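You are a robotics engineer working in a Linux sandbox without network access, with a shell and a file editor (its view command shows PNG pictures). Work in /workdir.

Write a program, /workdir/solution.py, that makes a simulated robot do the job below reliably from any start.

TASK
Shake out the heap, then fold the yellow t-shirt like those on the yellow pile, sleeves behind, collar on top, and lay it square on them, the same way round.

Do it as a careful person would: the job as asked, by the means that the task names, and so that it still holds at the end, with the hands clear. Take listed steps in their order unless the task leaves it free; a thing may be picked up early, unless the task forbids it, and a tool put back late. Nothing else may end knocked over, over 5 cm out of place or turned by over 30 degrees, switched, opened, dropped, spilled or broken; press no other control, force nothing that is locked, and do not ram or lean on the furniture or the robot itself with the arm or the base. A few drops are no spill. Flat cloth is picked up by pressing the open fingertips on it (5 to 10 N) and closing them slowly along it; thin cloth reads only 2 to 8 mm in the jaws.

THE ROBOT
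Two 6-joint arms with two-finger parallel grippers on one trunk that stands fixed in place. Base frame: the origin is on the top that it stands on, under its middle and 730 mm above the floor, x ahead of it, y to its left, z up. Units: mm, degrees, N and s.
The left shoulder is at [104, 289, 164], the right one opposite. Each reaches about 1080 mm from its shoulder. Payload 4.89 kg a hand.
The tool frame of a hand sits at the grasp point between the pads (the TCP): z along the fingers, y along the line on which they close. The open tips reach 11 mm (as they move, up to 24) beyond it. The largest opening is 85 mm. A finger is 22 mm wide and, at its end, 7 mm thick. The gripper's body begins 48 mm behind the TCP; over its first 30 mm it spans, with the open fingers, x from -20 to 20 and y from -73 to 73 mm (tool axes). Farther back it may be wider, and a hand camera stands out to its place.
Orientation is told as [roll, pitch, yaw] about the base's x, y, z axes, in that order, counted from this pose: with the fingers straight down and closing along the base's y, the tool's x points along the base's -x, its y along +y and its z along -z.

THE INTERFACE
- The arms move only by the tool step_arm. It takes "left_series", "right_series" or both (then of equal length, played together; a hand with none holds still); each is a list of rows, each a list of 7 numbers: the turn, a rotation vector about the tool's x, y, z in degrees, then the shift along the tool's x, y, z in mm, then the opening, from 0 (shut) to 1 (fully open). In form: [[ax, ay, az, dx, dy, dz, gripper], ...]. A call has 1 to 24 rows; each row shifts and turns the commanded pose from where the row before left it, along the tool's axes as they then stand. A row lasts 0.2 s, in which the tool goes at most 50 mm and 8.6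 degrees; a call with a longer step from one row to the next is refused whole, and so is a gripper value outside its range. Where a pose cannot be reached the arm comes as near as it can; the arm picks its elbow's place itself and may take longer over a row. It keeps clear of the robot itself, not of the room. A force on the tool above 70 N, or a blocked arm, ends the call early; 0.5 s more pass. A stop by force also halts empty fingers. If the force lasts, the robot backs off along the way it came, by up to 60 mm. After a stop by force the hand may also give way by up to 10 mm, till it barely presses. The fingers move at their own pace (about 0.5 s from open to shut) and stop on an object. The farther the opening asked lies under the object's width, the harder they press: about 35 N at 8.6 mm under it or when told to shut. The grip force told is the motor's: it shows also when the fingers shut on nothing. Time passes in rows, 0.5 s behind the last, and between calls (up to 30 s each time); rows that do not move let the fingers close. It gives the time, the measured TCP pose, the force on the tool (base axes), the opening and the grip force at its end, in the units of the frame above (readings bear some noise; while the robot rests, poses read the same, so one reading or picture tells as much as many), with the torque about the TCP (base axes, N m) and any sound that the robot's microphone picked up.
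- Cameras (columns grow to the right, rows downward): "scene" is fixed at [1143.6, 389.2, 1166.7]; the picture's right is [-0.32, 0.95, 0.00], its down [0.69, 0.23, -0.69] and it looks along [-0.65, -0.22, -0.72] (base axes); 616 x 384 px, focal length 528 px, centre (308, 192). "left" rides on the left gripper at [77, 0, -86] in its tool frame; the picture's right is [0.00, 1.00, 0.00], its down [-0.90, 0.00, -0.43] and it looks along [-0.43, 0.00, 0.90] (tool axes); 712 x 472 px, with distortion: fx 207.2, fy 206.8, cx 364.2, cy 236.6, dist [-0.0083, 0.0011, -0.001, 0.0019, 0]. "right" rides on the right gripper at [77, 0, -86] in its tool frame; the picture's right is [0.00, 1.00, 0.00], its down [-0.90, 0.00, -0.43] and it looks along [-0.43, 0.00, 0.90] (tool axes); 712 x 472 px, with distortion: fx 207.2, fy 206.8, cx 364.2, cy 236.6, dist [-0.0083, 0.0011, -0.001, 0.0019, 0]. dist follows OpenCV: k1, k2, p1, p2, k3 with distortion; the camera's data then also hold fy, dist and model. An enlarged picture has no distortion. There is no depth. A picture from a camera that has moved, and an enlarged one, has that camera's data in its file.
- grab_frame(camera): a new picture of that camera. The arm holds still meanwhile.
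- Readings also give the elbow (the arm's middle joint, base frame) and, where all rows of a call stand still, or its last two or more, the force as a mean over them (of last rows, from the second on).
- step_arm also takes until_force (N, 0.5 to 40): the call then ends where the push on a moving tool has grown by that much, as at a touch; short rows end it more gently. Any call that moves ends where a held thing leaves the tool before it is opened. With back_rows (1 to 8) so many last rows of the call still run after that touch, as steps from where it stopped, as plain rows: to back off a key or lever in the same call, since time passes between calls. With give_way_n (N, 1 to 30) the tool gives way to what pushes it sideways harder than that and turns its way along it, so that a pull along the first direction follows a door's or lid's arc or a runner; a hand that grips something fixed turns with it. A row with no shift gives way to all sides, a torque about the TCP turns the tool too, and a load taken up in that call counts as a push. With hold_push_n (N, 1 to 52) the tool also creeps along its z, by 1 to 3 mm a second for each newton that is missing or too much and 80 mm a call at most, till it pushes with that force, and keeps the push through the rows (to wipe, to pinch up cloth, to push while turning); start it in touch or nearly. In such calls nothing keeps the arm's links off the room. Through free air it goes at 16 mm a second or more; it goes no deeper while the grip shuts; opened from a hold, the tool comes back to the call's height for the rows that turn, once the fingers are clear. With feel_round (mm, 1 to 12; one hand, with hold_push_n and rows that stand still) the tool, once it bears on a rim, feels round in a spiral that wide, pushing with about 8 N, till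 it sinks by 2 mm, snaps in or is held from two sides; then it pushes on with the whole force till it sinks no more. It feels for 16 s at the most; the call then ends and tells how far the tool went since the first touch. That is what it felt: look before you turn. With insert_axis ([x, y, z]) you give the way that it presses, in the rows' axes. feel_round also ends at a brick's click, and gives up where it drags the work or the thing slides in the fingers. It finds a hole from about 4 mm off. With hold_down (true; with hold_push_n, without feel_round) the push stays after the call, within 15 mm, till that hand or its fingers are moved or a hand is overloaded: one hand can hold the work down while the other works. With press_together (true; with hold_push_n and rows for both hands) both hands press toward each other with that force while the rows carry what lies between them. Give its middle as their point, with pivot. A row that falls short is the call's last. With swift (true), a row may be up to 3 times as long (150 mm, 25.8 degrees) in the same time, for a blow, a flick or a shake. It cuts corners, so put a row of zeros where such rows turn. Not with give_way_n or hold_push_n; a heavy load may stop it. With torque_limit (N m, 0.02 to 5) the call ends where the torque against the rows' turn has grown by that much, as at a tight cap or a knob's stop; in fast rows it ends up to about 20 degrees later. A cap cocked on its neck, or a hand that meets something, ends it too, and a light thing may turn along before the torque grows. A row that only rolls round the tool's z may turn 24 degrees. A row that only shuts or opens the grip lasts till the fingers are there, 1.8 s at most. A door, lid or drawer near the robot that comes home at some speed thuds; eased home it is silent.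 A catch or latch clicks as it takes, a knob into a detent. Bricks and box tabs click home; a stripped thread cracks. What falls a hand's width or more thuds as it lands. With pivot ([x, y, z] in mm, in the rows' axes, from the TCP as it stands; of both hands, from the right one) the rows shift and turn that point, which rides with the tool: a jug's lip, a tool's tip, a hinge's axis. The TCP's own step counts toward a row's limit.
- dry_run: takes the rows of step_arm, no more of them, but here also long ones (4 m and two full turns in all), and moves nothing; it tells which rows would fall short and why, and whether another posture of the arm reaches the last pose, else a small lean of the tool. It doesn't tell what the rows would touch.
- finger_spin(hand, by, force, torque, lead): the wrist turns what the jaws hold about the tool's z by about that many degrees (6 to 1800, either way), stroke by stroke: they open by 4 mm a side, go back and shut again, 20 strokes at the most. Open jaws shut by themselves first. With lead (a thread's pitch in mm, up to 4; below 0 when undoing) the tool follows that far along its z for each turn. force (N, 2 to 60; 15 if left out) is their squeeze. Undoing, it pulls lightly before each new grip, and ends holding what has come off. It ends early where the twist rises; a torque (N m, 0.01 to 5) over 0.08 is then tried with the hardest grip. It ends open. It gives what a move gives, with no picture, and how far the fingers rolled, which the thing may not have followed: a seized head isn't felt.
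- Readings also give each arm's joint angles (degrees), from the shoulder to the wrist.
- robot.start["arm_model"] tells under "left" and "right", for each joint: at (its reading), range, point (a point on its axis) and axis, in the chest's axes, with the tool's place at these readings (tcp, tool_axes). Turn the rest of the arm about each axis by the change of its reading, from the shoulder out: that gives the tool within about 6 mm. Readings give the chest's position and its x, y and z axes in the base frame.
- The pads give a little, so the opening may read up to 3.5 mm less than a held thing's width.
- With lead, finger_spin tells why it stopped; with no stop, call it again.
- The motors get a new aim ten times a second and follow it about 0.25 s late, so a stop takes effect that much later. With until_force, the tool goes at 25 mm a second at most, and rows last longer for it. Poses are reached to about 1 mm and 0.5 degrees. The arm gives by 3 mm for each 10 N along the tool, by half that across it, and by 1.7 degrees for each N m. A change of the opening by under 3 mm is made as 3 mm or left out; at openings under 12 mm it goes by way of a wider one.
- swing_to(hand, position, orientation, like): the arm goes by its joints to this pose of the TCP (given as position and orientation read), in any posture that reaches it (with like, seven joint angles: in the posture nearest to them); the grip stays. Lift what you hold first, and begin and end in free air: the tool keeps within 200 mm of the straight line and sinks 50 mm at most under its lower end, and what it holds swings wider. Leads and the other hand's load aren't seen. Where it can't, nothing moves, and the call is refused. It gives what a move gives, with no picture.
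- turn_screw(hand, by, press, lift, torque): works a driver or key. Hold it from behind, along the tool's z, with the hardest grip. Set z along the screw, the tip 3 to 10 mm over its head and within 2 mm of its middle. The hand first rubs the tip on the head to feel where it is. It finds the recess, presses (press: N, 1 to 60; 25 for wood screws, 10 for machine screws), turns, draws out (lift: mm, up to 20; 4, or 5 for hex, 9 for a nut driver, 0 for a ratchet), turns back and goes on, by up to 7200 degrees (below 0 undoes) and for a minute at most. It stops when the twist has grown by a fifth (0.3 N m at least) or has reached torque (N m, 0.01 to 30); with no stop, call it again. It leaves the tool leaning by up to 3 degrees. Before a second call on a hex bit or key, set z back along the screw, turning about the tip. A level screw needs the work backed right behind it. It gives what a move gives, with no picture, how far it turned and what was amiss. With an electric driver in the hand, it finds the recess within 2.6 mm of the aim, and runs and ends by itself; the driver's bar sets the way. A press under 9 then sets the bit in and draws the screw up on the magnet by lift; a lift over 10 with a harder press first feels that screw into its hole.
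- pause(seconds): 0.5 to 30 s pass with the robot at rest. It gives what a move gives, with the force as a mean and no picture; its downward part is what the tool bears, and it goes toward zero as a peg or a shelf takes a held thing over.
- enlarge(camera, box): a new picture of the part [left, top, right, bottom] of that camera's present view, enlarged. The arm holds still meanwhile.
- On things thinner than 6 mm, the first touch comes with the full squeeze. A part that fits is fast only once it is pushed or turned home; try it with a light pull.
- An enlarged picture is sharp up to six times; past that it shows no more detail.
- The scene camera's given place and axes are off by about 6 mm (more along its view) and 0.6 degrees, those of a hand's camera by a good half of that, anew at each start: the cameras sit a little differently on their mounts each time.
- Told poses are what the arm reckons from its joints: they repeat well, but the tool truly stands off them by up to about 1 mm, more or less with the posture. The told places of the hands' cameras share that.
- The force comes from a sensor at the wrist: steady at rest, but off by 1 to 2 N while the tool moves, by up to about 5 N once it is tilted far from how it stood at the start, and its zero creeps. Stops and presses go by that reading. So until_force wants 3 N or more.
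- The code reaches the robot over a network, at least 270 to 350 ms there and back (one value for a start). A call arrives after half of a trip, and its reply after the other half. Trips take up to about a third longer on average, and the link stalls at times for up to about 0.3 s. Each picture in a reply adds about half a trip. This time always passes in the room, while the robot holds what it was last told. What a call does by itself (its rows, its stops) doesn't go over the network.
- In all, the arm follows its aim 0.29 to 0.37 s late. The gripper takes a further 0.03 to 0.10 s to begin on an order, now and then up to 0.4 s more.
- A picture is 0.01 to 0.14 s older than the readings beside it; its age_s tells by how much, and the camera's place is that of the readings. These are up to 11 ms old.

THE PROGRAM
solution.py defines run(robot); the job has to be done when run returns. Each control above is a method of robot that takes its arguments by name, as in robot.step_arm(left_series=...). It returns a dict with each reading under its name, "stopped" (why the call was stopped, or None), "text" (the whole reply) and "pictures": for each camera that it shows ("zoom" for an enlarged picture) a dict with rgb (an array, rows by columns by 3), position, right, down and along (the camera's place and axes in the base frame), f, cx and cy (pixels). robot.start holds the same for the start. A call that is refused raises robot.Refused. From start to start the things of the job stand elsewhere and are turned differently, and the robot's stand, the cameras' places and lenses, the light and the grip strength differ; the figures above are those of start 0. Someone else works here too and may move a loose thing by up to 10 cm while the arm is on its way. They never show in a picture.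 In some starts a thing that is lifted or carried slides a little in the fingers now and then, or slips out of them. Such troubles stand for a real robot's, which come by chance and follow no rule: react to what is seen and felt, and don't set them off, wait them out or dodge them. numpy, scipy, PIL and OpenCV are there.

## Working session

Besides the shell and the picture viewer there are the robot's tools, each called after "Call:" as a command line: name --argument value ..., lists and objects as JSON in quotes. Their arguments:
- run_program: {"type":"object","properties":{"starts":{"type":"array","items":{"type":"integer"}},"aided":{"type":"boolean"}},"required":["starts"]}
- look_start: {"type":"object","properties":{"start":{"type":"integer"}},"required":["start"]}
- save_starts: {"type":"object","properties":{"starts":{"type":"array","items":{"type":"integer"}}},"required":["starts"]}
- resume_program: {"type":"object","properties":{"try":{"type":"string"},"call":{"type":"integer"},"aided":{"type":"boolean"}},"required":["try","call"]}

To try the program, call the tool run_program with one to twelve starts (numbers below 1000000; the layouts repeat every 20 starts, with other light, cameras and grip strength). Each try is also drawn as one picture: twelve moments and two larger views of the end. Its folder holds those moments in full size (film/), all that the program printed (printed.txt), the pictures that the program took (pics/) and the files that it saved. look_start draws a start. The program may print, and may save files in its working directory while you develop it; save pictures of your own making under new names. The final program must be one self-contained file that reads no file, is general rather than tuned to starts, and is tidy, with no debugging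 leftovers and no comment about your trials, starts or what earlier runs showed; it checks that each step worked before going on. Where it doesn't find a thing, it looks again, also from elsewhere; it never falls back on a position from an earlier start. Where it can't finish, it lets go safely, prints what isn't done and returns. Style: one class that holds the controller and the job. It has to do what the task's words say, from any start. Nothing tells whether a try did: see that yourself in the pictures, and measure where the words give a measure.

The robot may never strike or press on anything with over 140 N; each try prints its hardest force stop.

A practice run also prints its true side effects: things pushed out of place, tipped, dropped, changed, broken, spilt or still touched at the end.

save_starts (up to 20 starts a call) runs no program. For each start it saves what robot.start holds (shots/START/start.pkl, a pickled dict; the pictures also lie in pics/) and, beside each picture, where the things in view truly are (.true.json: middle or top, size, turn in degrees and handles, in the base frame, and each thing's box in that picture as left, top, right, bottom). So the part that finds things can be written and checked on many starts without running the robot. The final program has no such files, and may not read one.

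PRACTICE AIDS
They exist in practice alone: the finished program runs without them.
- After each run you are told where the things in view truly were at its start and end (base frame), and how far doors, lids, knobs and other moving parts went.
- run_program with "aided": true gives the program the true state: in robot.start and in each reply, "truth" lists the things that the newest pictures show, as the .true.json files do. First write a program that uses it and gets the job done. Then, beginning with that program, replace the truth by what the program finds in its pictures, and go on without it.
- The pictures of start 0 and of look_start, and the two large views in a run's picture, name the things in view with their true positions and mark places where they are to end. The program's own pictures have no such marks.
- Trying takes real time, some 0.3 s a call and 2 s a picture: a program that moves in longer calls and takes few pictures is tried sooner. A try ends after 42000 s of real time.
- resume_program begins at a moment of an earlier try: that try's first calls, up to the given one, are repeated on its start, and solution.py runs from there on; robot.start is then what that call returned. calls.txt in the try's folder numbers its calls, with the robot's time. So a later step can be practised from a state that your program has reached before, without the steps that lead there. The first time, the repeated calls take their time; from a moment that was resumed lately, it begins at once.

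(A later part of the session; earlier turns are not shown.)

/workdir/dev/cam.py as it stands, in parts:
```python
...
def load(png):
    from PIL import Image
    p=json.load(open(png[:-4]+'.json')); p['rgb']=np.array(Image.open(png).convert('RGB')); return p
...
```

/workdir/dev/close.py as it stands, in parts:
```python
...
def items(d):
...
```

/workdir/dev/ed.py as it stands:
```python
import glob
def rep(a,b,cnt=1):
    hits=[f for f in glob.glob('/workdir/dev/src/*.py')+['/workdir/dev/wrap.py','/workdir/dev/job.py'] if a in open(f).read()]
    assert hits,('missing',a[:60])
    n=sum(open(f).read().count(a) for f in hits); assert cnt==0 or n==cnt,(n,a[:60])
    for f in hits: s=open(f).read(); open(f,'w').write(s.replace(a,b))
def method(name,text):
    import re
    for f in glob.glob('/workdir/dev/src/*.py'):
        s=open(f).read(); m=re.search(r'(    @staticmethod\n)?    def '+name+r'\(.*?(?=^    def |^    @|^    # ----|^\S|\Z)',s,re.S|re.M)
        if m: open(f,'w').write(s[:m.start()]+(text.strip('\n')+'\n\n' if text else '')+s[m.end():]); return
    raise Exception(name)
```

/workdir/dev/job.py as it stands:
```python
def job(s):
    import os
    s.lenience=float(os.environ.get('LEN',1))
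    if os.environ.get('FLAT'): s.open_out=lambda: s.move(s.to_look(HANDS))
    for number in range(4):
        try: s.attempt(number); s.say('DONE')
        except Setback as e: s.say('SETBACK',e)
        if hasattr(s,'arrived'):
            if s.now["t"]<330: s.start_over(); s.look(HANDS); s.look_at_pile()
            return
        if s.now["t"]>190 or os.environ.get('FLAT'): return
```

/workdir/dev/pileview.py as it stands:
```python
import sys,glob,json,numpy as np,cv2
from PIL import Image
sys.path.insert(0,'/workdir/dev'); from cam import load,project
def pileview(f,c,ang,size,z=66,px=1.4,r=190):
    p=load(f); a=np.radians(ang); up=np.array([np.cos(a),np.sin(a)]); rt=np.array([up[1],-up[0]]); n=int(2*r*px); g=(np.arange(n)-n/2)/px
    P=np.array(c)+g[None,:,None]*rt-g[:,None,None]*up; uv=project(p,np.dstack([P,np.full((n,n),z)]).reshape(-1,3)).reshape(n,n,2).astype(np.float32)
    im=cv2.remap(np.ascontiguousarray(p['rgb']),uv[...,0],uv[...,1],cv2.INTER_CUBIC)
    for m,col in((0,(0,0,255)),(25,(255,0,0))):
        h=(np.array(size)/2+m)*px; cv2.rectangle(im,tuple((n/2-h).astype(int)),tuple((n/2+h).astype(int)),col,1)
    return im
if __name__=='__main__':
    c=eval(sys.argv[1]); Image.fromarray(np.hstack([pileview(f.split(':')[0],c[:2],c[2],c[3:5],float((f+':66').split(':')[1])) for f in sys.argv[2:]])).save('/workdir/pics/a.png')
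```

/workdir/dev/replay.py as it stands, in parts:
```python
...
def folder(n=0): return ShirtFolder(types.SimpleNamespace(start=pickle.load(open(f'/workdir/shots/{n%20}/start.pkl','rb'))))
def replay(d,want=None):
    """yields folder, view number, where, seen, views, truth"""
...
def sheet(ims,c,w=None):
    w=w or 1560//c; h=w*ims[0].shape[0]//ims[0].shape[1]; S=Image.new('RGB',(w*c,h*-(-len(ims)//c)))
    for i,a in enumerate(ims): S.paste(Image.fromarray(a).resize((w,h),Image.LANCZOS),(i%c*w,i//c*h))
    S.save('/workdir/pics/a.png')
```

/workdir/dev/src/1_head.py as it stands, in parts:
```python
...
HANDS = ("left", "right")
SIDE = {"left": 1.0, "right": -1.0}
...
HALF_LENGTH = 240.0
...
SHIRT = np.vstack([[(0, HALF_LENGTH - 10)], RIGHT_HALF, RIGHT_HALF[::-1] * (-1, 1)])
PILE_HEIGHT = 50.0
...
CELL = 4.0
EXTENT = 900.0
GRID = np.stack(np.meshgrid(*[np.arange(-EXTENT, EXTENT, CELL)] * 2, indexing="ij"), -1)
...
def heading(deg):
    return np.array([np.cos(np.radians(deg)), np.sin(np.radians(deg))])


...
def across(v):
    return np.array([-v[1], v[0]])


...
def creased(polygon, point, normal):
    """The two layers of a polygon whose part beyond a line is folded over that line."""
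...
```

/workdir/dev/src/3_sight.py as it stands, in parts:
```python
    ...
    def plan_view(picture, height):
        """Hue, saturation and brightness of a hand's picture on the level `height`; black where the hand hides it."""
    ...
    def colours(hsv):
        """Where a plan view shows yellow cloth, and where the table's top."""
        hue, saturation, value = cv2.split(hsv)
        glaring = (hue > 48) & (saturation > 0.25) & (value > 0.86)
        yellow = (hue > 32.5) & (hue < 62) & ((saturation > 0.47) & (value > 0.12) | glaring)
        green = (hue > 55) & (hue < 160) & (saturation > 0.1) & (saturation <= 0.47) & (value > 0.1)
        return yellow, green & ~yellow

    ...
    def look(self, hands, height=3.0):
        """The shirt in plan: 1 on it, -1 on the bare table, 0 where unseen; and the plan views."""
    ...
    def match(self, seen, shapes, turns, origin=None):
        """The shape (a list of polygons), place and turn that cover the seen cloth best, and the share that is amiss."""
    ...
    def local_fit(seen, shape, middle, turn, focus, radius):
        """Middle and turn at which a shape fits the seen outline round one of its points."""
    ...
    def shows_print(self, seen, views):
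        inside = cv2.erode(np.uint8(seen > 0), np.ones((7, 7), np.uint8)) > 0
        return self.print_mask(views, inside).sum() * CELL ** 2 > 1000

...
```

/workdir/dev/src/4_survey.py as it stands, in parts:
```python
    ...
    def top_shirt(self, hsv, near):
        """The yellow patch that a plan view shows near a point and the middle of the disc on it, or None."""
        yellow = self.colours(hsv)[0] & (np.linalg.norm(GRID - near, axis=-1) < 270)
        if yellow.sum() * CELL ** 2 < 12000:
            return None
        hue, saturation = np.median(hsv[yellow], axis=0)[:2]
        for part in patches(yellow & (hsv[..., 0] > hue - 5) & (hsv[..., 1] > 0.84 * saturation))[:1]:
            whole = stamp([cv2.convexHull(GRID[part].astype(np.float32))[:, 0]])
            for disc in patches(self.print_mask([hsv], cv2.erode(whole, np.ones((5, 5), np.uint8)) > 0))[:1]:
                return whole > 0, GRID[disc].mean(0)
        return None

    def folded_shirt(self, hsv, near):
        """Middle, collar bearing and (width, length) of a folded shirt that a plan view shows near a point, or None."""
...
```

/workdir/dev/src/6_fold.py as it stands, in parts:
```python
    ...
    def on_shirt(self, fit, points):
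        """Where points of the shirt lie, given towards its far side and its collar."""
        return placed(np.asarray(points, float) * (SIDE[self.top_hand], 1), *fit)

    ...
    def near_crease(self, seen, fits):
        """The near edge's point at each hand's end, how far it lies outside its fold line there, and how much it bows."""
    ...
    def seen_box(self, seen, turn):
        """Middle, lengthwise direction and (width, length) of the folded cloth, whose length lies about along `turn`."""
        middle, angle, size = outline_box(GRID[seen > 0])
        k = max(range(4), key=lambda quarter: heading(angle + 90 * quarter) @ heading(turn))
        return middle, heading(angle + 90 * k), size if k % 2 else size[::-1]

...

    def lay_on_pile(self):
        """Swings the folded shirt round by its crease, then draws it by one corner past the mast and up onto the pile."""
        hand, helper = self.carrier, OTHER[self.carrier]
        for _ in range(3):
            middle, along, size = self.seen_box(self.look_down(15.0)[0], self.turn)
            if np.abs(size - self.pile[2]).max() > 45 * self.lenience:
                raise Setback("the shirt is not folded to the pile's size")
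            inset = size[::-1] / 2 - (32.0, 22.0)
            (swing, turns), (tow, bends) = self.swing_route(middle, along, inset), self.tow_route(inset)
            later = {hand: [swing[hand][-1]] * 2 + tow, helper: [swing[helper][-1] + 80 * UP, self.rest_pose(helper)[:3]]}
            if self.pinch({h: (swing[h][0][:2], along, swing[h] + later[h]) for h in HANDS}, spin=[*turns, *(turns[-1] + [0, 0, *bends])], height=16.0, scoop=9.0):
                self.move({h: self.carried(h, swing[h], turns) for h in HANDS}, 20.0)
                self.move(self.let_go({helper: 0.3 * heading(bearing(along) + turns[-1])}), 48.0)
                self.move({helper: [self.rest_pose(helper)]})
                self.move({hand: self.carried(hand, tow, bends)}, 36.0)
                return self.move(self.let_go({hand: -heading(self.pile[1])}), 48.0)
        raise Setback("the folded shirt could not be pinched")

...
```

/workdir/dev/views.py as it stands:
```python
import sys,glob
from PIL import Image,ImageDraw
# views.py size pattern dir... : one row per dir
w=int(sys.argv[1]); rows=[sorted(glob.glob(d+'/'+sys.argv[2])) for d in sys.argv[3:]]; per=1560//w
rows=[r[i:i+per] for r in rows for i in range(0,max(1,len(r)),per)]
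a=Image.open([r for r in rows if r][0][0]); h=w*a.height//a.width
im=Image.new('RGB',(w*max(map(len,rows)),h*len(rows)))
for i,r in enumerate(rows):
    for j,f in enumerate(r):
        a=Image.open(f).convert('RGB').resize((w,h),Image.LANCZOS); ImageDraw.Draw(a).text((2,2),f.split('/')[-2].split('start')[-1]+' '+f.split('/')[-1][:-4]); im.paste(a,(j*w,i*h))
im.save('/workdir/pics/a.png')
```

View /workdir/pics/a.png

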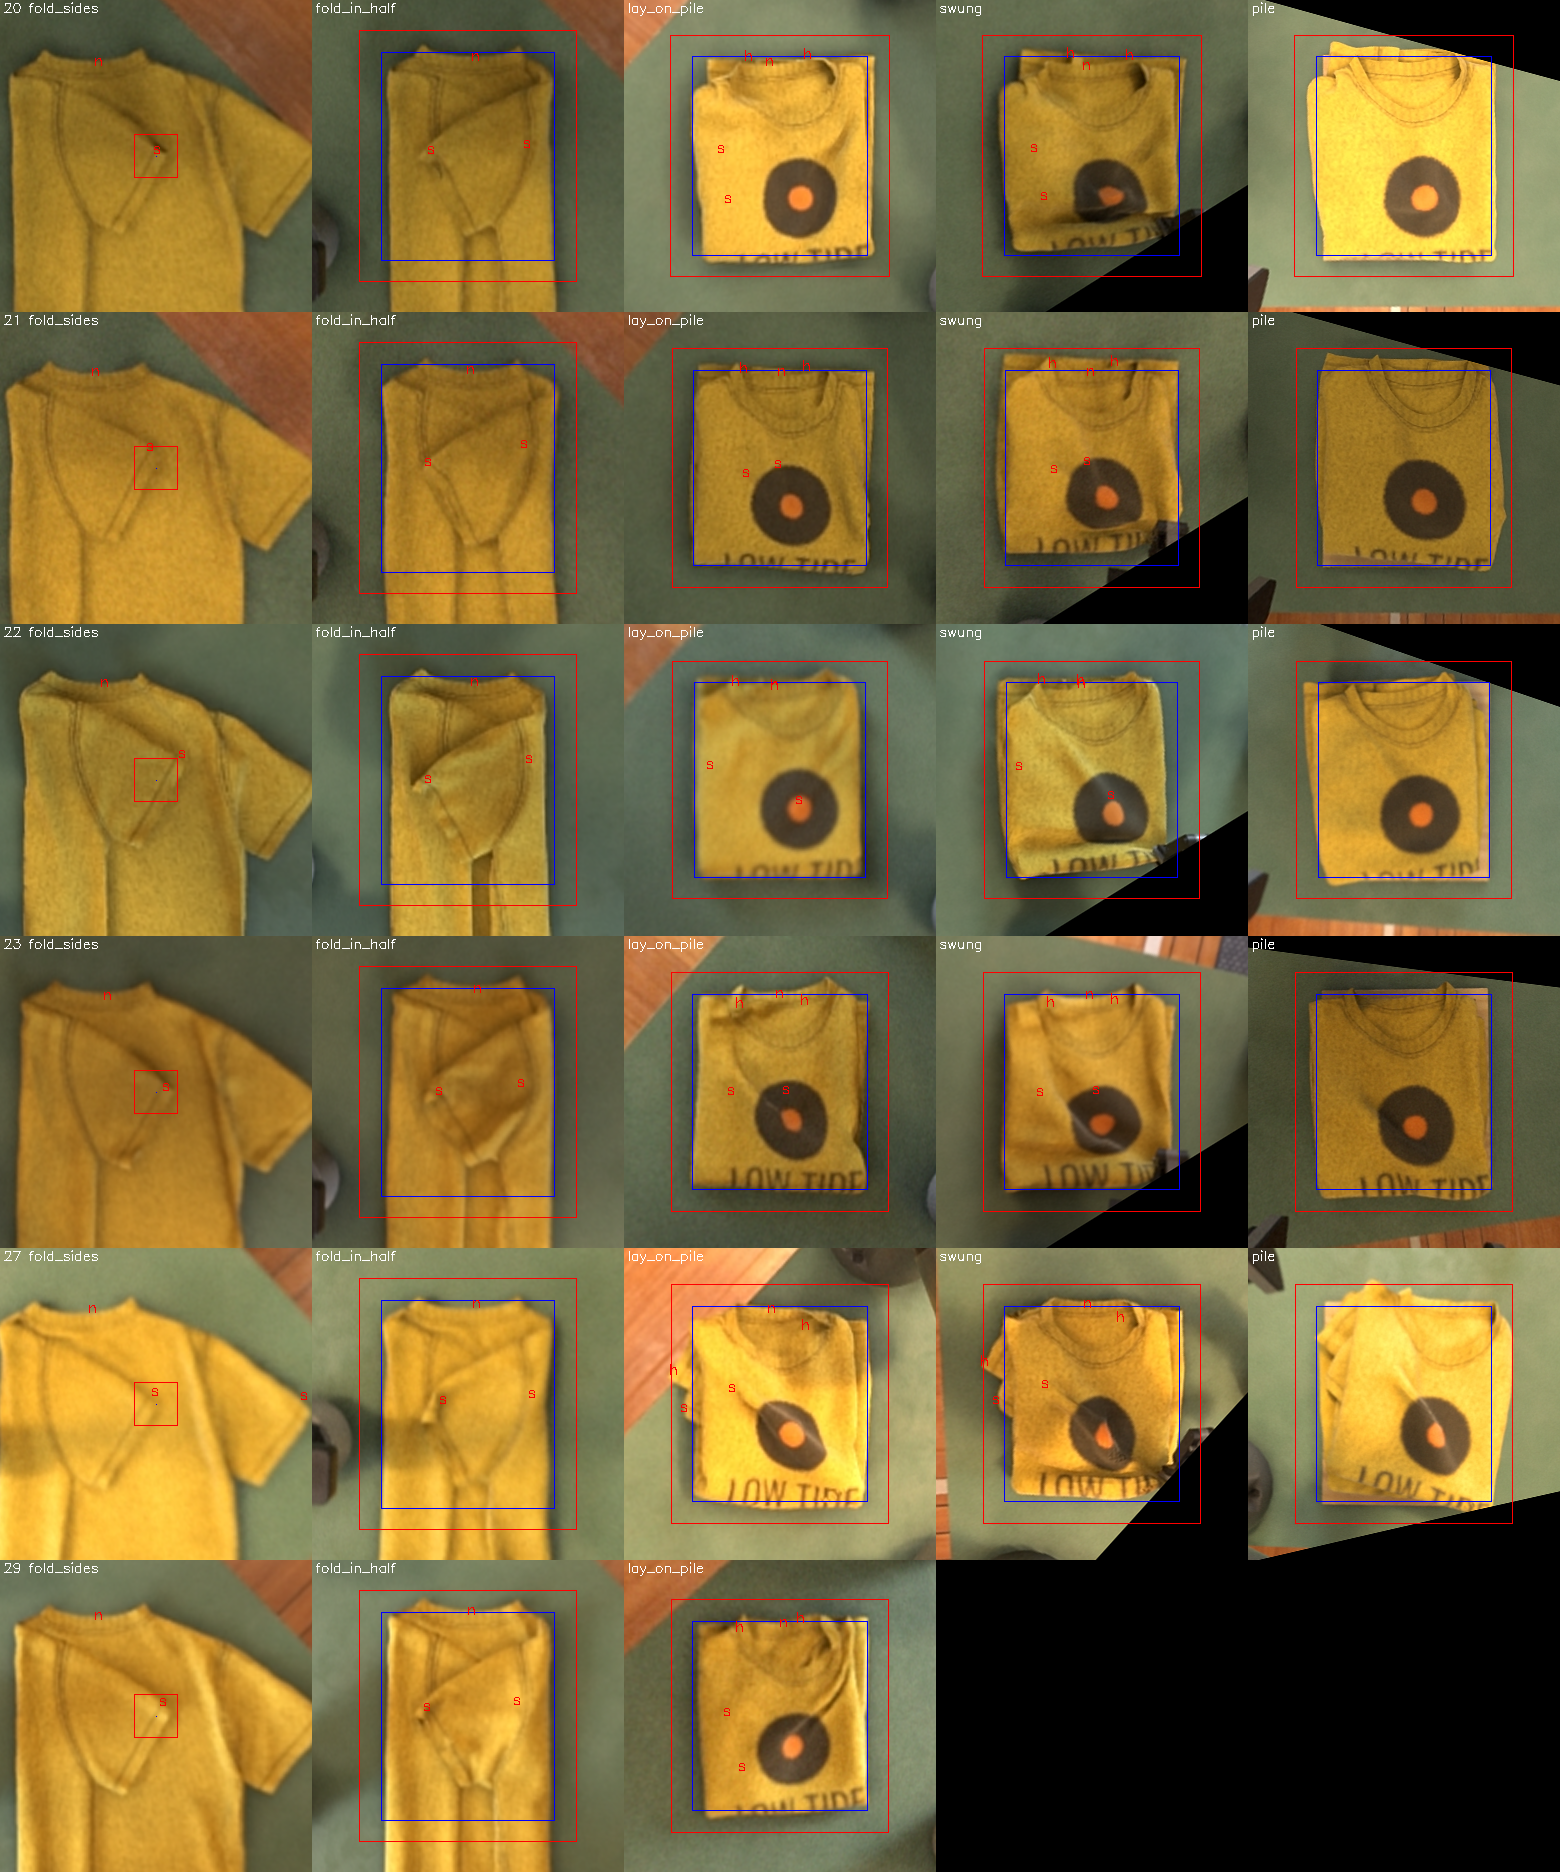

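```bash
cd /workdir/dev; cat > mis.py <<'E'
exec(open('/workdir/dev/replay.py').read())
from close import items
ims=[]
for d in sys.argv[1:]:
    d='/workdir/runs/'+d; it,log,pics=items(d); F=folder(int(d.split('start')[-1]))
    k=next(i for i,l in enumerate(log) if l.startswith('    pic misfit'))
    m=[re.search(r'pile \((\[.*?\]),(.*?),(\[.*?\])\) (\w+)',l) for l in log[:k] if l.startswith('pile')][-1]; pc,pa,ps=np.array(eval(m[1]),float),float(m[2]),np.array(eval(m[3]),float)
    for w,fs,_,T in it:
        if w not in('misfit','close'): continue
        p=load(fs[0]); hsv=F.plan_view(p,PILE_HEIGHT+14); f=F.top_shirt(hsv,pc)
        axes = np.array([across(heading(pa)), heading(pa)]).T
        L=(GRID[f[0]]-pc)@axes; print(d[-11:],w,'cam',((np.array(p['position'][:2])-pc)@axes).round(),'lo',(L.min(0)+ps/2).round(),'hi',(L.max(0)-ps/2).round(),'disc',((f[1]-pc)@axes+(0,41)).round(), 'neck',((T[4,:2]-pc)@axes).round())
        rgb=(cv2.cvtColor(hsv,cv2.COLOR_HSV2RGB)*255).clip(0,255).astype(np.uint8); e=f[0]&(cv2.erode(np.uint8(f[0]),np.ones((3,3)))==0); rgb[e]=(255,0,0)
        u,v=np.meshgrid(np.linspace(180,-180,260),np.linspace(180,-180,260)); P=(pc+np.stack([u,v],-1)@axes.T+EXTENT)/CELL
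        im=cv2.remap(rgb,np.float32(P[...,1]),np.float32(P[...,0]),cv2.INTER_LINEAR); q=ps/2*260/360; cv2.rectangle(im,tuple((130-q).astype(int)),tuple((130+q).astype(int)),(0,0,255)); ims.append(im)
sheet(ims,6)
E
python3 mis.py 020_start20 020_start21 020_start22 020_start23 020_start27 019_start12 019_start6 019_start13; cp ../pics/a.png ../pics/b.png; python3 views.py 260 'view*.png' ../runs/020_start27; sed -n '/lay_open/,/look_at_pile/p' ../runs/020_start27/log.txt | grep -vE "truth|match|print" | cut -c1-150 | tail -32
```

```text
020_start20 misfit cam [2. 1.] lo [-5. -3.] hi [ 5. 29.] disc [-21.   3.] neck [  0. 108.]
020_start20 close cam [1. 0.] lo [-5. -6.] hi [7. 5.] disc [-21.   2.] neck [  0. 108.]
020_start21 misfit cam [-2. -1.] lo [-16.  -4.] hi [-1. 16.] disc [-25.   2.] neck [-14. 112.]
020_start21 close cam [-2. -1.] lo [-16.  -4.] hi [-3. 13.] disc [-25.   2.] neck [-14. 112.]
020_start22 misfit cam [2. 0.] lo [-0. -6.] hi [18. 13.] disc [-18.   2.] neck [ 10. 101.]
020_start22 close cam [ 1. -1.] lo [ 4. -8.] hi [17. 11.] disc [-18.   1.] neck [ 10. 101.]
020_start23 misfit cam [ 2. -0.] lo [ -0. -10.] hi [6. 6.] disc [-15.   1.] neck [  4. 106.]
020_start23 close cam [ 1. -1.] lo [  2. -13.] hi [5. 7.] disc [-16.  -1.] neck [  4. 106.]
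020_start27 misfit cam [0. 1.] lo [-25. -16.] hi [-1. 21.] disc [-39.   5.] neck [-42. 120.]
020_start27 close cam [0. 1.] lo [-23.  -8.] hi [-3. 29.] disc [-38.   4.] neck [-42. 120.]
019_start12 misfit cam [-2.  2.] lo [-0.  2.] hi [ 5. 14.] disc [-18.   6.] neck [ 18. 106.]
019_start12 close cam [-2.  1.] lo [2. 2.] hi [ 4. 13.] disc [-19.   6.] neck [ 18. 106.]
/019_start6 misfit cam [ 2. -1.] lo [ 0. -5.] hi [27. 14.] disc [2. 4.] neck [ 19. 110.]
/019_start6 close cam [ 1. -1.] lo [-1. -9.] hi [31. 18.] disc [3. 1.] neck [ 19. 110.]
019_start13 misfit cam [ 1. -0.] lo [1. 2.] hi [41. 17.] disc [-10.   3.] neck [ 38. 114.]
019_start13 close cam [-0. -1.] lo [4. 5.] hi [33. 17.] disc [-10.   2.] neck [ 38. 114.]
    view 12 fold_sides #23 #24
    crease {l:6 r:-2.00} 10 fits {l:([186,-65],92) r:([195,-73],88)}
    crease {l:6 r:-2.00} 10 fits {l:([186,-65],92) r:([195,-73],88)}
    dry True
[3817|229.7] fold_far_side   r[355,-193,6,-88,0,0] F1 g50.0/0 l[424,33,6,-87,0,0] F1 g50.3/0
[3847|232.5] fold_far_side PINCH  r[332,-194,2,-88,0,0] F6 g3.2/25 l[400,31,2,-87,0,0] F6 g2.4/34
[3906|235.6] fold_far_side   l[157,20,15,-88,-10,-1] F1 g2.4/34 r[243,-197,15,-88,-7,-8] F1 g3.2/25
   path fold_far_side (-10,left mast,{l:[109,18,22,-87,-9,-25,50] r:[196,-198,21,-88,-6,-8,50]}) 0.0s
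   path fold_far_side (2.97,left mast,{l:[133,19,22,-87,-9,-25,50] r:[220,-197,21,-88,-6,-8,50]}) 0.0s
    dry True
[3980|238.6] fold_far_side   l[131,20,94,-87,-9,-25] F1 g50.3/0 r[217,-198,92,-88,-7,-8] F1 g50.3/0
[3987|240.7] fold_far_side   l[358,188,473,0,-4,0] F1 g85.2/0 r[360,-188,472,0,-4,0] F1 g85.2/0
    view 13 fold_in_half #25 #26
    box [184,-76] 92 [202,472]
    dry False
    dry False
   path fold_in_half (5,both arms,{l:[135,-303,20,2,-31,-35,0] r:[275,-286,20,2,-32,-11,0]}) 0.2s
    dry True
    dry True
[4031|248.1] fold_in_half   l[246,154,6,2,-24,-1] F5 g50.3/0 r[106,161,3,2,0,0] F1 g50.3/0
[4094|251.0] fold_in_half PINCH  l[249,130,8,2,-24,0] F9 g0.0/16 r[107,137,4,2,0,0] F8 g2.0/31
[4147|253.2] fold_in_half   l[247,143,5,2,-24,-1] F4 g50.0/0
[4218|256.1] fold_in_half PINCH  l[248,119,7,2,-24,-1] F9 g4.4/39
[4376|262.0] fold_in_half   l[277,-287,17,2,-31,10] F4 g4.4/38 r[134,-305,19,2,-17,-43] F2 g1.5/31
   path fold_in_half (-4,right arm,{l:[277,-342,55,2,-43,10,50] r:[137,-359,67,2,-29,-43,50]}) 0.0s
    dry True
[4440|264.5] fold_in_half  SHORT None l[277,-314,51,2,-31,10] F1 g50.3/0 r[134,-327,39,2,-17,-43] F1 g50.3/0
   path raise_hands (-6,both arms,{l:[277,-314,274,2,-13,10,50] r:[134,-327,39,2,-17,-43,50]}) 0.0s
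[4483|266.8] raise_hands  SHORT None l[277,-314,164,2,-43,9] F1 g50.3/0
[4517|269.6] raise_hands   r[134,-327,308,2,-16,-43] F1 g50.3/0
[4525|272.4] fold_in_half   l[358,190,473,0,-4,0] F1 g85.2/0 r[360,-190,475,0,-4,0] F0 g85.2/0
[4536|276.5] look_at_pile   l[-144,211,485,-85,0,4] F1 g85.2/0
```

View /workdir/pics/b.png

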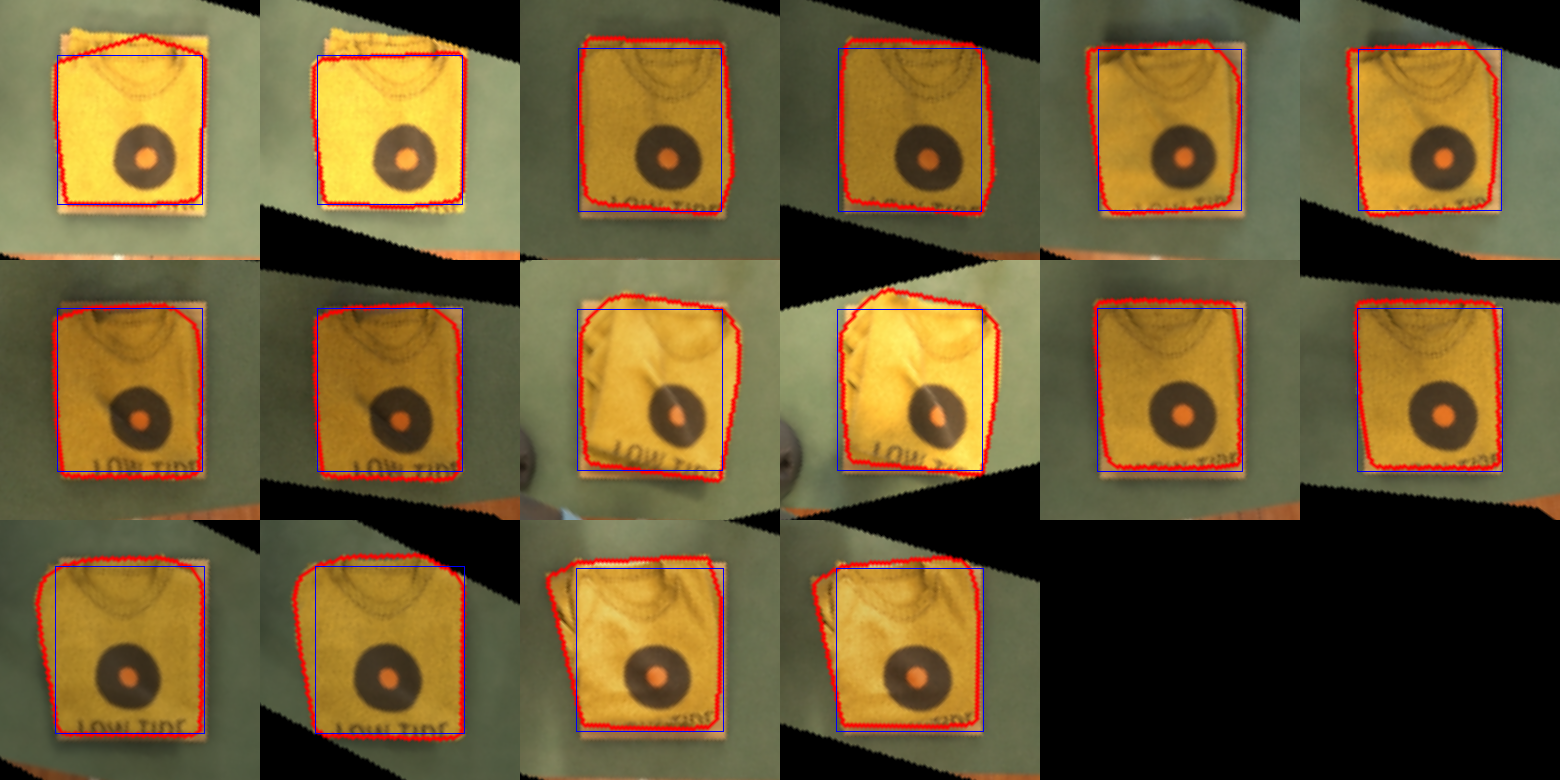

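View /workdir/pics/a.png

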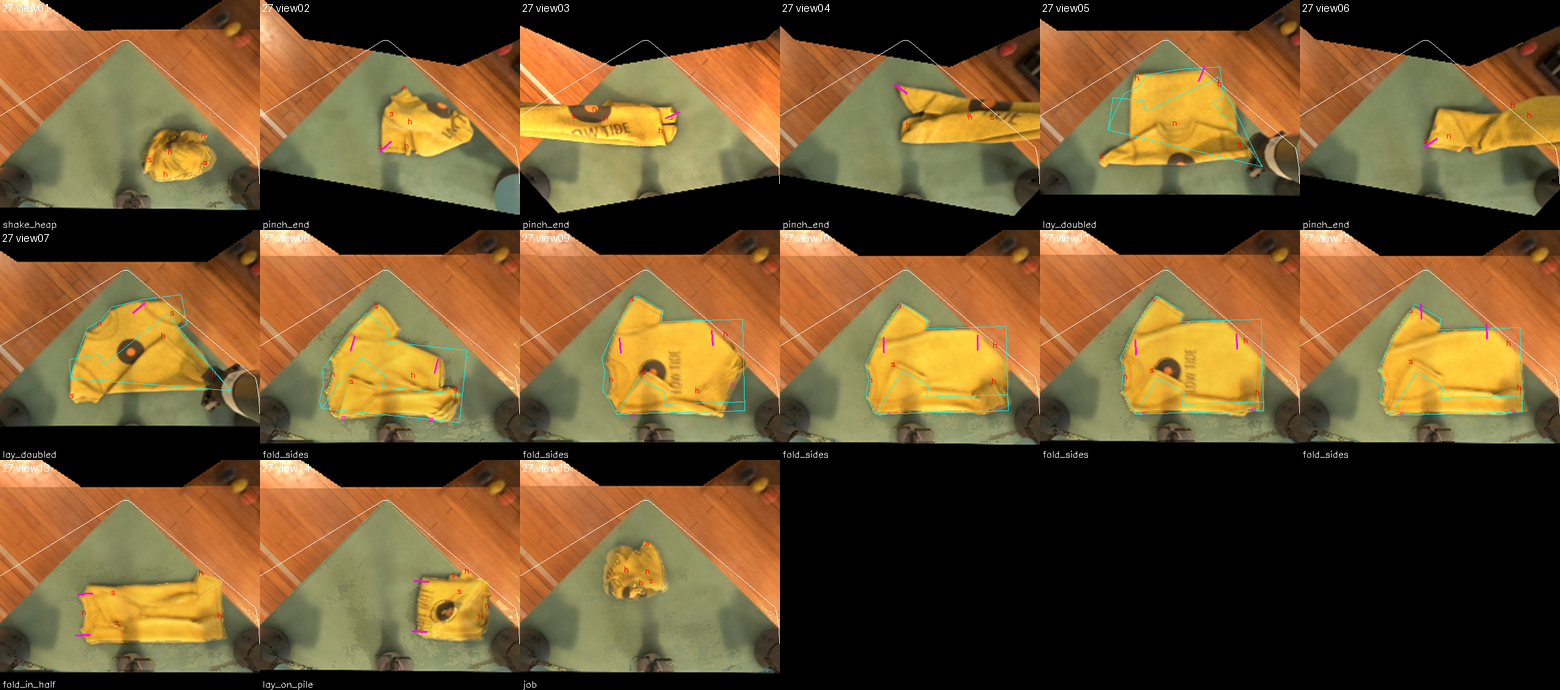

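```bash
cd /workdir/dev; cat > /tmp/pl.py <<'E'
exec(open('/workdir/dev/replay.py').read())
for d in sorted(glob.glob('/workdir/runs/01[6-9]_start*')+glob.glob('/workdir/runs/02*_start*')):
    try: log=open(d+'/log.txt').read()
    except: continue
    m=re.search(r'pile \((\[.*?\]),(.*?),(\[.*?\])\) (\w+)',log)
    if not m: continue
    pc=np.array(eval(m[1]),float); F=folder(0); out=[]
    for f in sorted(glob.glob(d+'/pics/*t.json')):
        p=json.load(open(f))
        if abs(p['position'][2]-500)<8 and np.linalg.norm(np.array(p['position'][:2])-pc)<150:
            hsv=F.plan_view(load(f[:-4]+'png'),PILE_HEIGHT); y=F.colours(hsv)[0]&(np.linalg.norm(GRID-pc,axis=-1)<90); r=F.folded_shirt(hsv,pc)
            out.append(f"{np.median(hsv[y],axis=0).round(2)} "+(f"{r[0].round()} {r[1]:.0f} {r[2].round()}" if r else 'None'))
    print(d[-11:],' | '.join(out[:3]))
E
python3 - <<'E'
import sys; sys.path.insert(0,'/workdir/dev')
from ed import *
rep("(hsv[..., 0] > hue - 5)","(hsv[..., 0] > min(hue, 44.0) - 5)")
E
python3 /tmp/pl.py | sed 's/\. / /g; s/  */ /g'
```

```text
017_start10 [41.53 0.78 0.72] [-484 -259.] -40 [200 225.]
/017_start3 [40.73 0.79 0.74] [-381 -147.] -53 [198 222.] | [40.29 0.77 0.75] [-377 -139.] -47 [218 241.]
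/017_start5 [38.63 0.79 0.66] [-419 -183.] -45 [196 223.]
/017_start6 [42.46 0.77 0.73] [-440 -290.] -32 [206 232.]
/017_start7 [40.55 0.77 0.67] [-202 513.] -133 [201 226.] | [40.62 0.78 0.66] [-202 514.] -133 [201 228.] | [40.34 0.75 0.76] [-211 509.] -134 [216 251.]
018_start10 [41.52 0.78 0.72] [-484 -259.] -40 [201 225.] | [41.03 0.76 0.68] [-477 -252.] -32 [223 244.]
018_start11 [40.39 0.8 0.64] [-389 -225.] -46 [202 228.] | [39.84 0.78 0.66] [-383 -218.] -37 [240 250.]
/018_start5 [38.72 0.79 0.66] [-420 -184.] -44 [196 222.]
/018_start6 [42.47 0.77 0.73] [-441 -291.] -33 [207 232.] | [41.93 0.76 0.65] [-452 -290.] -27 [251 275.]
/018_start8 [38.94 0.8 0.7 ] [-362 -210.] -51 [201 226.]
/018_start9 [42.18 0.77 0.81] [-145 520.] -134 [203 226.] | [42.17 0.78 0.78] [-144 521.] -137 [204 225.]
019_start12 [40.36 0.79 0.74] [-372 -138.] -54 [201 226.] | [40.34 0.8 0.64] [-371 -138.] -54 [201 226.]
019_start13 [40.74 0.75 0.82] [-439 -279.] -45 [202 223.] | [40.75 0.74 0.81] [-438 -278.] -44 [203 226.]
019_start14 [39.09 0.8 0.76] [-488 -257.] -42 [201 226.]
019_start15 [41.36 0.78 0.92] [-457 -295.] -45 [199 226.]
/019_start6 [42.46 0.77 0.73] [-441 -290.] -33 [206 232.] | [42.43 0.78 0.7 ] [-441 -290.] -33 [206 232.]
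/019_start7 [40.53 0.77 0.67] [-202 513.] -133 [201 226.] | [40.59 0.78 0.66] [-202 514.] -135 [199 229.]
020_start20 [44.7 0.74 1 ] [-455 -299.] -45 [202 223.] | [48.84 0.72 1 ] [-455 -299.] -44 [202 226.] | [41.88 0.76 0.99] [-455 -299.] -45 [202 229.]
020_start21 [40.91 0.8 0.61] [-461 -295.] -45 [199 226.] | [40.9 0.8 0.64] [-461 -295.] -45 [199 226.] | [40.9 0.8 0.66] [-465 -295.] -45 [199 226.]
020_start22 [40.35 0.78 0.73] [-332 -176.] -40 [196 223.] | [40.35 0.79 0.68] [-332 -176.] -41 [197 224.]
020_start23 [38.63 0.83 0.6 ] [-380 -149.] -52 [202 228.] | [38.69 0.82 0.65] [-380 -149.] -52 [202 227.] | [38.66 0.82 0.64] [-384 -148.] -53 [201 226.]
020_start27 [44.48 0.71 1 ] [-211 514.] -133 [201 225.] | [42.04 0.72 0.98] [-211 515.] -133 [202 227.] | [45.96 0.7 1 ] [-210 515.] -133 [201 222.]
020_start29 [41.44 0.75 0.88] [-153 511.] -135 [199 220.] | [41.39 0.74 0.91] [-153 511.] -135 [199 220.] | [41.41 0.74 0.91] [-152 512.] -137 [201 219.]
```

```bash
cd /workdir/dev; cat > /tmp/cr.py <<'E'
exec(open('/workdir/dev/replay.py').read())
for d in sys.argv[1:]:
  print(d)
  for F,k,w,seen,views,T in replay('/workdir/runs/'+d,['fold_sides','fold_in_half','lay_on_pile']):
    side = SIDE[F.top_hand]
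    if w!='fold_sides':
        it=iter(F.files); F.picture=lambda h: load(next(it)); seen,_=F.look(HANDS,6. if w=='fold_in_half' else 15.)
        m,a,size=F.seen_box(seen,F.turn); L=(GRID[seen>0]-m)@np.array([across(a),a]).T
        print('  ',k,w,size.round(),'out',(-L.min(0)-size/2).round(),(L.max(0)-size/2).round(),'fill',round(len(L)*16/size.prod(),3), 'corners',[round(np.linalg.norm(L-size/2*c,axis=1).min()) for c in ((1,1),(-1,1),(1,-1),(-1,-1))]); continue
    widths = np.append(np.arange(76.0, 175.0, 8.0), [200.0, 230.0, 259.0])
    shapes = [creased(SHIRT, np.array([-side * width, 0.0]), np.array([-side, 0.0])) for width in widths]
    ends = {F.top_hand: ((side * 130, HALF_LENGTH - 90), 150), F.hem_hand: ((side * 130, 40 - HALF_LENGTH), 120)}
    j, middle, turn, amiss = F.match(seen, shapes, F.turn + np.arange(-18.0, 19.0, 9.0))
    fits = {h: F.local_fit(seen, shapes[j], middle, turn, *ends[h]) for h in HANDS}
    _, errors, bow = F.near_crease(seen, fits); C=GRID[seen>=0]
    gap=lambda fit,p: round(np.linalg.norm(C-F.on_shirt(fit,p),axis=1).min())
    fh,ft=fits[F.hem_hand],fits[F.top_hand]
    print('  ',k,'print' if F.shows_print(seen,views) else 'plain',round(amiss,3),'err',round(errors[F.top_hand]),round(errors[F.hem_hand]),'bow',round(bow),'hem far',gap(fh,(170,-240)),gap((middle,turn),(170,-240)),'near',gap(fh,(-103-errors[F.hem_hand],-240)),'cuff',gap(ft,(260,114)),gap(ft,(208,27)),'sh',gap(ft,(146,192)))
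E
python3 /tmp/cr.py 019_start6 019_start12 019_start13 019_start14 019_start15 020_start20 020_start21 020_start22 020_start23 020_start27 020_start29 | sed 's/\. / /g'
```

```text
019_start6
   6 plain 0.02 err 36 32 bow 10 hem far 1 5 near 1 cuff 1 2 sh 2
   7 print 0.025 err 24 28 bow 2 hem far 0 2 near 1 cuff 2 2 sh 1
   8 plain 0.027 err 16 12 bow 4 hem far 0 2 near 1 cuff 2 2 sh 2
   9 fold_in_half [190 478.] out [3 3.] [3 9.] fill 1.001 corners [23, 6, 2, 8]
   10 lay_on_pile [203 237.] out [5 7.] [5 3.] fill 1.004 corners [12, 12, 14, 15]
019_start12
   12 print 0.041 err 32 52 bow 6 hem far 3 4 near 2 cuff 5 8 sh 2
   13 plain 0.029 err 4 20 bow 4 hem far 0 2 near 6 cuff 14 9 sh 2
   14 fold_in_half [194 473.] out [5 6.] [7 9.] fill 1.002 corners [15, 12, 12, 2]
   15 lay_on_pile [203 231.] out [1 6.] [4 3.] fill 1.004 corners [10, 6, 13, 6]
019_start13
   6 plain 0.033 err 36 56 bow 20 hem far 7 10 near 0 cuff 2 6 sh 1
   7 print 0.024 err 22 18 bow 2 hem far 0 2 near 1 cuff 2 2 sh 2
   8 plain 0.034 err 6 0 bow 4 hem far 0 2 near 1 cuff 1 8 sh 2
   9 print 0.021 err 14 6 bow 4 hem far 4 2 near 1 cuff 1 5 sh 2
   10 plain 0.024 err -2 -2 bow 4 hem far 0 4 near 1 cuff 1 5 sh 2
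   11 fold_in_half [203 475.] out [6 6.] [12 12.] fill 0.993 corners [25, 18, 12, 2]
   12 lay_on_pile [214 233.] out [ 4 10.] [7 3.] fill 1.001 corners [11, 20, 11, 5]
019_start14
   6 plain 0.021 err 48 64 bow 22 hem far 0 2 near 1 cuff 2 2 sh 2
   7 print 0.022 err 40 36 bow 4 hem far 1 1 near 1 cuff 2 6 sh 1
   8 plain 0.022 err 24 28 bow 6 hem far 0 2 near 1 cuff 2 4 sh 2
   9 print 0.022 err 36 32 bow 6 hem far 0 2 near 1 cuff 1 5 sh 2
   10 plain 0.018 err 16 20 bow 4 hem far 0 2 near 1 cuff 1 8 sh 2
   11 fold_in_half [196 464.] out [6 2.] [ 2 10.] fill 1.017 corners [17, 12, 3, 3]
   12 fold_in_half [200 447.] out [5 1.] [ 1 11.] fill 1.001 corners [23, 13, 6, 3]
   13 fold_in_half [200 447.] out [ 2 -1.] [ 2 11.] fill 1.004 corners [29, 8, 6, 2]
019_start15
   14 plain 0.071 err 0 52 bow 22 hem far 5 5 near 2 cuff 30 1 sh 2
   15 plain 0.048 err -4 26 bow 12 hem far 3 5 near 1 cuff 2 1 sh 2
   16 plain 0.044 err 12 8 bow 8 hem far 0 2 near 1 cuff 2 3 sh 1
   17 fold_in_half [187 477.] out [2 2.] [ 6 10.] fill 1.001 corners [17, 8, 3, 6]
020_start20
   6 plain 0.029 err 30 22 bow 12 hem far 0 6 near 1 cuff 2 3 sh 1
   7 print 0.025 err 18 24 bow 4 hem far 0 2 near 1 cuff 2 3 sh 1
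   8 plain 0.024 err -2 -10 bow 4 hem far 0 2 near 1 cuff 1 1 sh 2
   9 fold_in_half [183 477.] out [3 2.] [3 6.] fill 1.012 corners [14, 14, 6, 6]
   10 lay_on_pile [197 231.] out [6 2.] [1 3.] fill 1.002 corners [12, 11, 2, 13]
020_start21
   6 plain 0.042 err 44 44 bow 16 hem far 1 2 near 2 cuff 2 6 sh 1
   7 print 0.029 err 32 20 bow 8 hem far 1 2 near 8 cuff 1 2 sh 2
   8 plain 0.029 err 8 0 bow 2 hem far 4 6 near 1 cuff 1 5 sh 2
   9 fold_in_half [200 472.] out [6 2.] [ 2 10.] fill 1.009 corners [15, 12, 3, 3]
   10 lay_on_pile [207 233.] out [4 3.] [5 5.] fill 1.004 corners [11, 9, 4, 8]
020_start22
   14 print 0.043 err 30 46 bow 10 hem far 1 4 near 2 cuff 19 10 sh 2
   15 plain 0.026 err -10 -14 bow 2 hem far 1 2 near 10 cuff 7 6 sh 2
   16 fold_in_half [182 475.] out [3 5.] [ 2 10.] fill 1.002 corners [9, 17, 7, 5]
   17 lay_on_pile [189 230.] out [1 8.] [2 1.] fill 1.005 corners [6, 9, 10, 7]
020_start23
   6 plain 0.04 err 42 52 bow 10 hem far 6 9 near 1 cuff 8 10 sh 2
   7 print 0.03 err 28 34 bow 10 hem far 0 2 near 1 cuff 2 2 sh 2
   8 plain 0.037 err -6 0 bow 4 hem far 1 2 near 2 cuff 3 5 sh 2
   9 fold_in_half [194 480.] out [3 1.] [4 9.] fill 1.003 corners [10, 15, 2, 10]
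   10 lay_on_pile [199 233.] out [ 6 11.] [3 4.] fill 1.004 corners [3, 8, 15, 9]
020_start27
   8 plain 0.239 err 44 -40 bow 16 hem far 36 5 near 2 cuff 7 11 sh 2
   9 print 0.079 err 44 -40 bow 88 hem far 1 1 near 12 cuff 2 7 sh 2
   10 plain 0.018 err 18 -4 bow 22 hem far 1 2 near 2 cuff 3 2 sh 2
   11 print 0.021 err 38 40 bow 18 hem far 1 1 near 2 cuff 3 2 sh 2
   12 plain 0.025 err 6 -2 bow 10 hem far 1 2 near 2 cuff 3 5 sh 2
   13 fold_in_half [202 472.] out [29  0.] [5 7.] fill 1.002 corners [15, 16, 9, 2]
   14 lay_on_pile [213 233.] out [19  6.] [5 4.] fill 0.995 corners [14, 17, 19, 10]
020_start29
   6 plain 0.049 err 46 60 bow 18 hem far 5 10 near 0 cuff 2 7 sh 0
   7 print 0.024 err 32 24 bow 10 hem far 0 2 near 1 cuff 1 1 sh 2
   8 plain 0.03 err 0 -4 bow 6 hem far 0 2 near 1 cuff 2 6 sh 2
   9 fold_in_half [193 473.] out [2 2.] [4 8.] fill 1.002 corners [10, 12, 3, 6]
   10 lay_on_pile [198 231.] out [3 3.] [1 6.] fill 1.005 corners [13, 9, 7, 9]
```

```bash
cd /workdir; grep -h "^layout" runs/020*/log.txt; tail -16 runs/020_start29/log.txt | cut -c1-190; tail -3 runs/020_start29/calls.txt | cut -c1-600; grep -A9 "lay_on_pile PINCH" runs/020_start27/log.txt | cut -c1-170; grep -h "SHORT None" runs/01[89]*/log.txt runs/02*/log.txt | cut -c1-150; grep -A12 "^DONE" runs/020_start23/log.txt | cut -c1-140
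```

```text
layout [210,-25] 90
layout [210,-25] 90
layout [230,-10] 90
layout [205,-15] 90
layout [180,-15] 90
layout [235,-20] 90
[2375|175.9] look_at_pile   l[361,189,472,0,-4,0] F1 g85.2/0
pile ([-152,512],-137,[201,219]) left
    view 10 lay_on_pile #22 #23
    box [241,-141] 93 [198,231]
   path lay_on_pile (-11,left joints,{l:[-220,460,95,-7,8,-17,0] r:[430,-420,330,44,0,0,0]}) 0.4s
    dry False
   path lay_on_pile (-100,right joints,{l:[58,182,22,44,11,11,0] r:[430,-420,330,224,-1,-45,0]}) 0.4s
   path lay_on_pile (5,left joints,{l:[-143,633,72,-227,19,27,0] r:[430,-420,330,44,0,0,0]}) 0.4s
    dry False
   path lay_on_pile (-100,right joints,{l:[58,182,22,-136,0,23,0] r:[430,-420,330,224,-1,-45,0]}) 0.4s
[2435|183.4] lay_on_pile   l[157,-38,14,-177,0,-9] F1 g50.0/0 r[312,-29,14,3,-36,-11] F3 g50.4/1
[2522|186.2] lay_on_pile PINCH  l[159,-64,9,-177,1,-9] F6 g4.8/27 r[306,-56,8,3,-36,-11] F3 g6.0/15
[2766|193.3] lay_on_pile   l[58,183,21,-136,0,23] F1 g4.0/27 r[169,287,18,44,-34,-11] F3 g5.2/27
[2833|195.7] lay_on_pile   r[158,297,101,44,-42,-19] F3 g50.0/0
[2872|197.0] lay_on_pile  SHORT None r[204,242,161,34,-33,-14] F3 g85.2/0
SETBACK a hand did not arrive
94 193.3 s step_arm
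95 195.7 s step_arm
96 197.0 s step_arm
[4679|292.5] lay_on_pile PINCH  l[118,-126,12,-2,0,-9] F2 g6.8/34 r[285,-131,10,-2,-13,-9] F3 g8.3/6
[4890|300.9] lay_on_pile   l[52,182,21,42,1,22] F2 g5.6/30 r[179,294,22,41,-33,15] F2 g7.7/4
[4953|303.3] lay_on_pile   r[169,305,110,42,-42,7] F1 g50.0/0
[5010|305.5] lay_on_pile   r[358,60,365,0,-4,0] F1 g85.2/0
    truth [[297,223,2],[214,79,13],[228,194,33],[257,246,7],[254,93,8]] open 0.24 top 53
    pic swung #30
[5069|307.9] lay_on_pile   r[428,-420,330,10,0,1] F1 g85.2/0
[5298|317.0] lay_on_pile   l[-214,642,71,-43,10,34] F2 g5.6/29
[5364|320.4] lay_on_pile   l[-182,679,159,-43,1,43] F3 g50.3/0
[5374|323.6] misfit   l[-245,455,334,-120,2,4] F1 g85.2/0
[4440|264.5] fold_in_half  SHORT None l[277,-314,51,2,-31,10] F1 g50.3/0 r[134,-327,39,2,-17,-43] F1 g50.3/0
[4483|266.8] raise_hands  SHORT None l[277,-314,164,2,-43,9] F1 g50.3/0
[2872|197.0] lay_on_pile  SHORT None r[204,242,161,34,-33,-14] F3 g85.2/0
DONE
[3660|231.4] raise_hands   l[429,418,339,-10,0,0] F1 g50.5/0
[3663|233.4] raise_hands   r[-414,-89,310,120,1,-4] F1 g50.0/0
[3670|237.2] start_over   l[359,188,474,0,-4,1] F2 g85.3/0 r[361,-192,472,0,-5,0] F1 g84.8/0
[3679|241.4] fetch   l[430,418,331,-10,0,1] F1 g85.3/0 r[-141,-212,485,85,-1,-4] F1 g84.8/0
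[3681|242.8] fetch   r[-208,-112,445,120,2,-4] F1 g84.8/0
[3696|245.8] fetch   r[-373,-138,74,90,0,0] F1 g49.7/0
[3765|248.6] fetch PINCH  r[-398,-137,62,90,0,0] F6 g7.6/22
[3819|250.6] start_over   l[430,418,331,-10,0,1] F1 g85.3/0 r[-396,-138,397,90,-1,1] F1 g7.3/21
[3922|255.5] start_over   r[289,-58,85,45,7,14] F1 g6.8/19
[3978|258.3] start_over   r[290,-59,161,45,7,14] F1 g50.0/0
[3983|260.1] start_over   l[358,187,474,0,-4,1] F1 g85.3/0 r[361,-187,469,0,-4,0] F1 g84.8/0
    truth [[396,14,7],[359,19,4],[347,-47,32],[282,-61,39],[294,-125,5]] open 0.17 top 82
```

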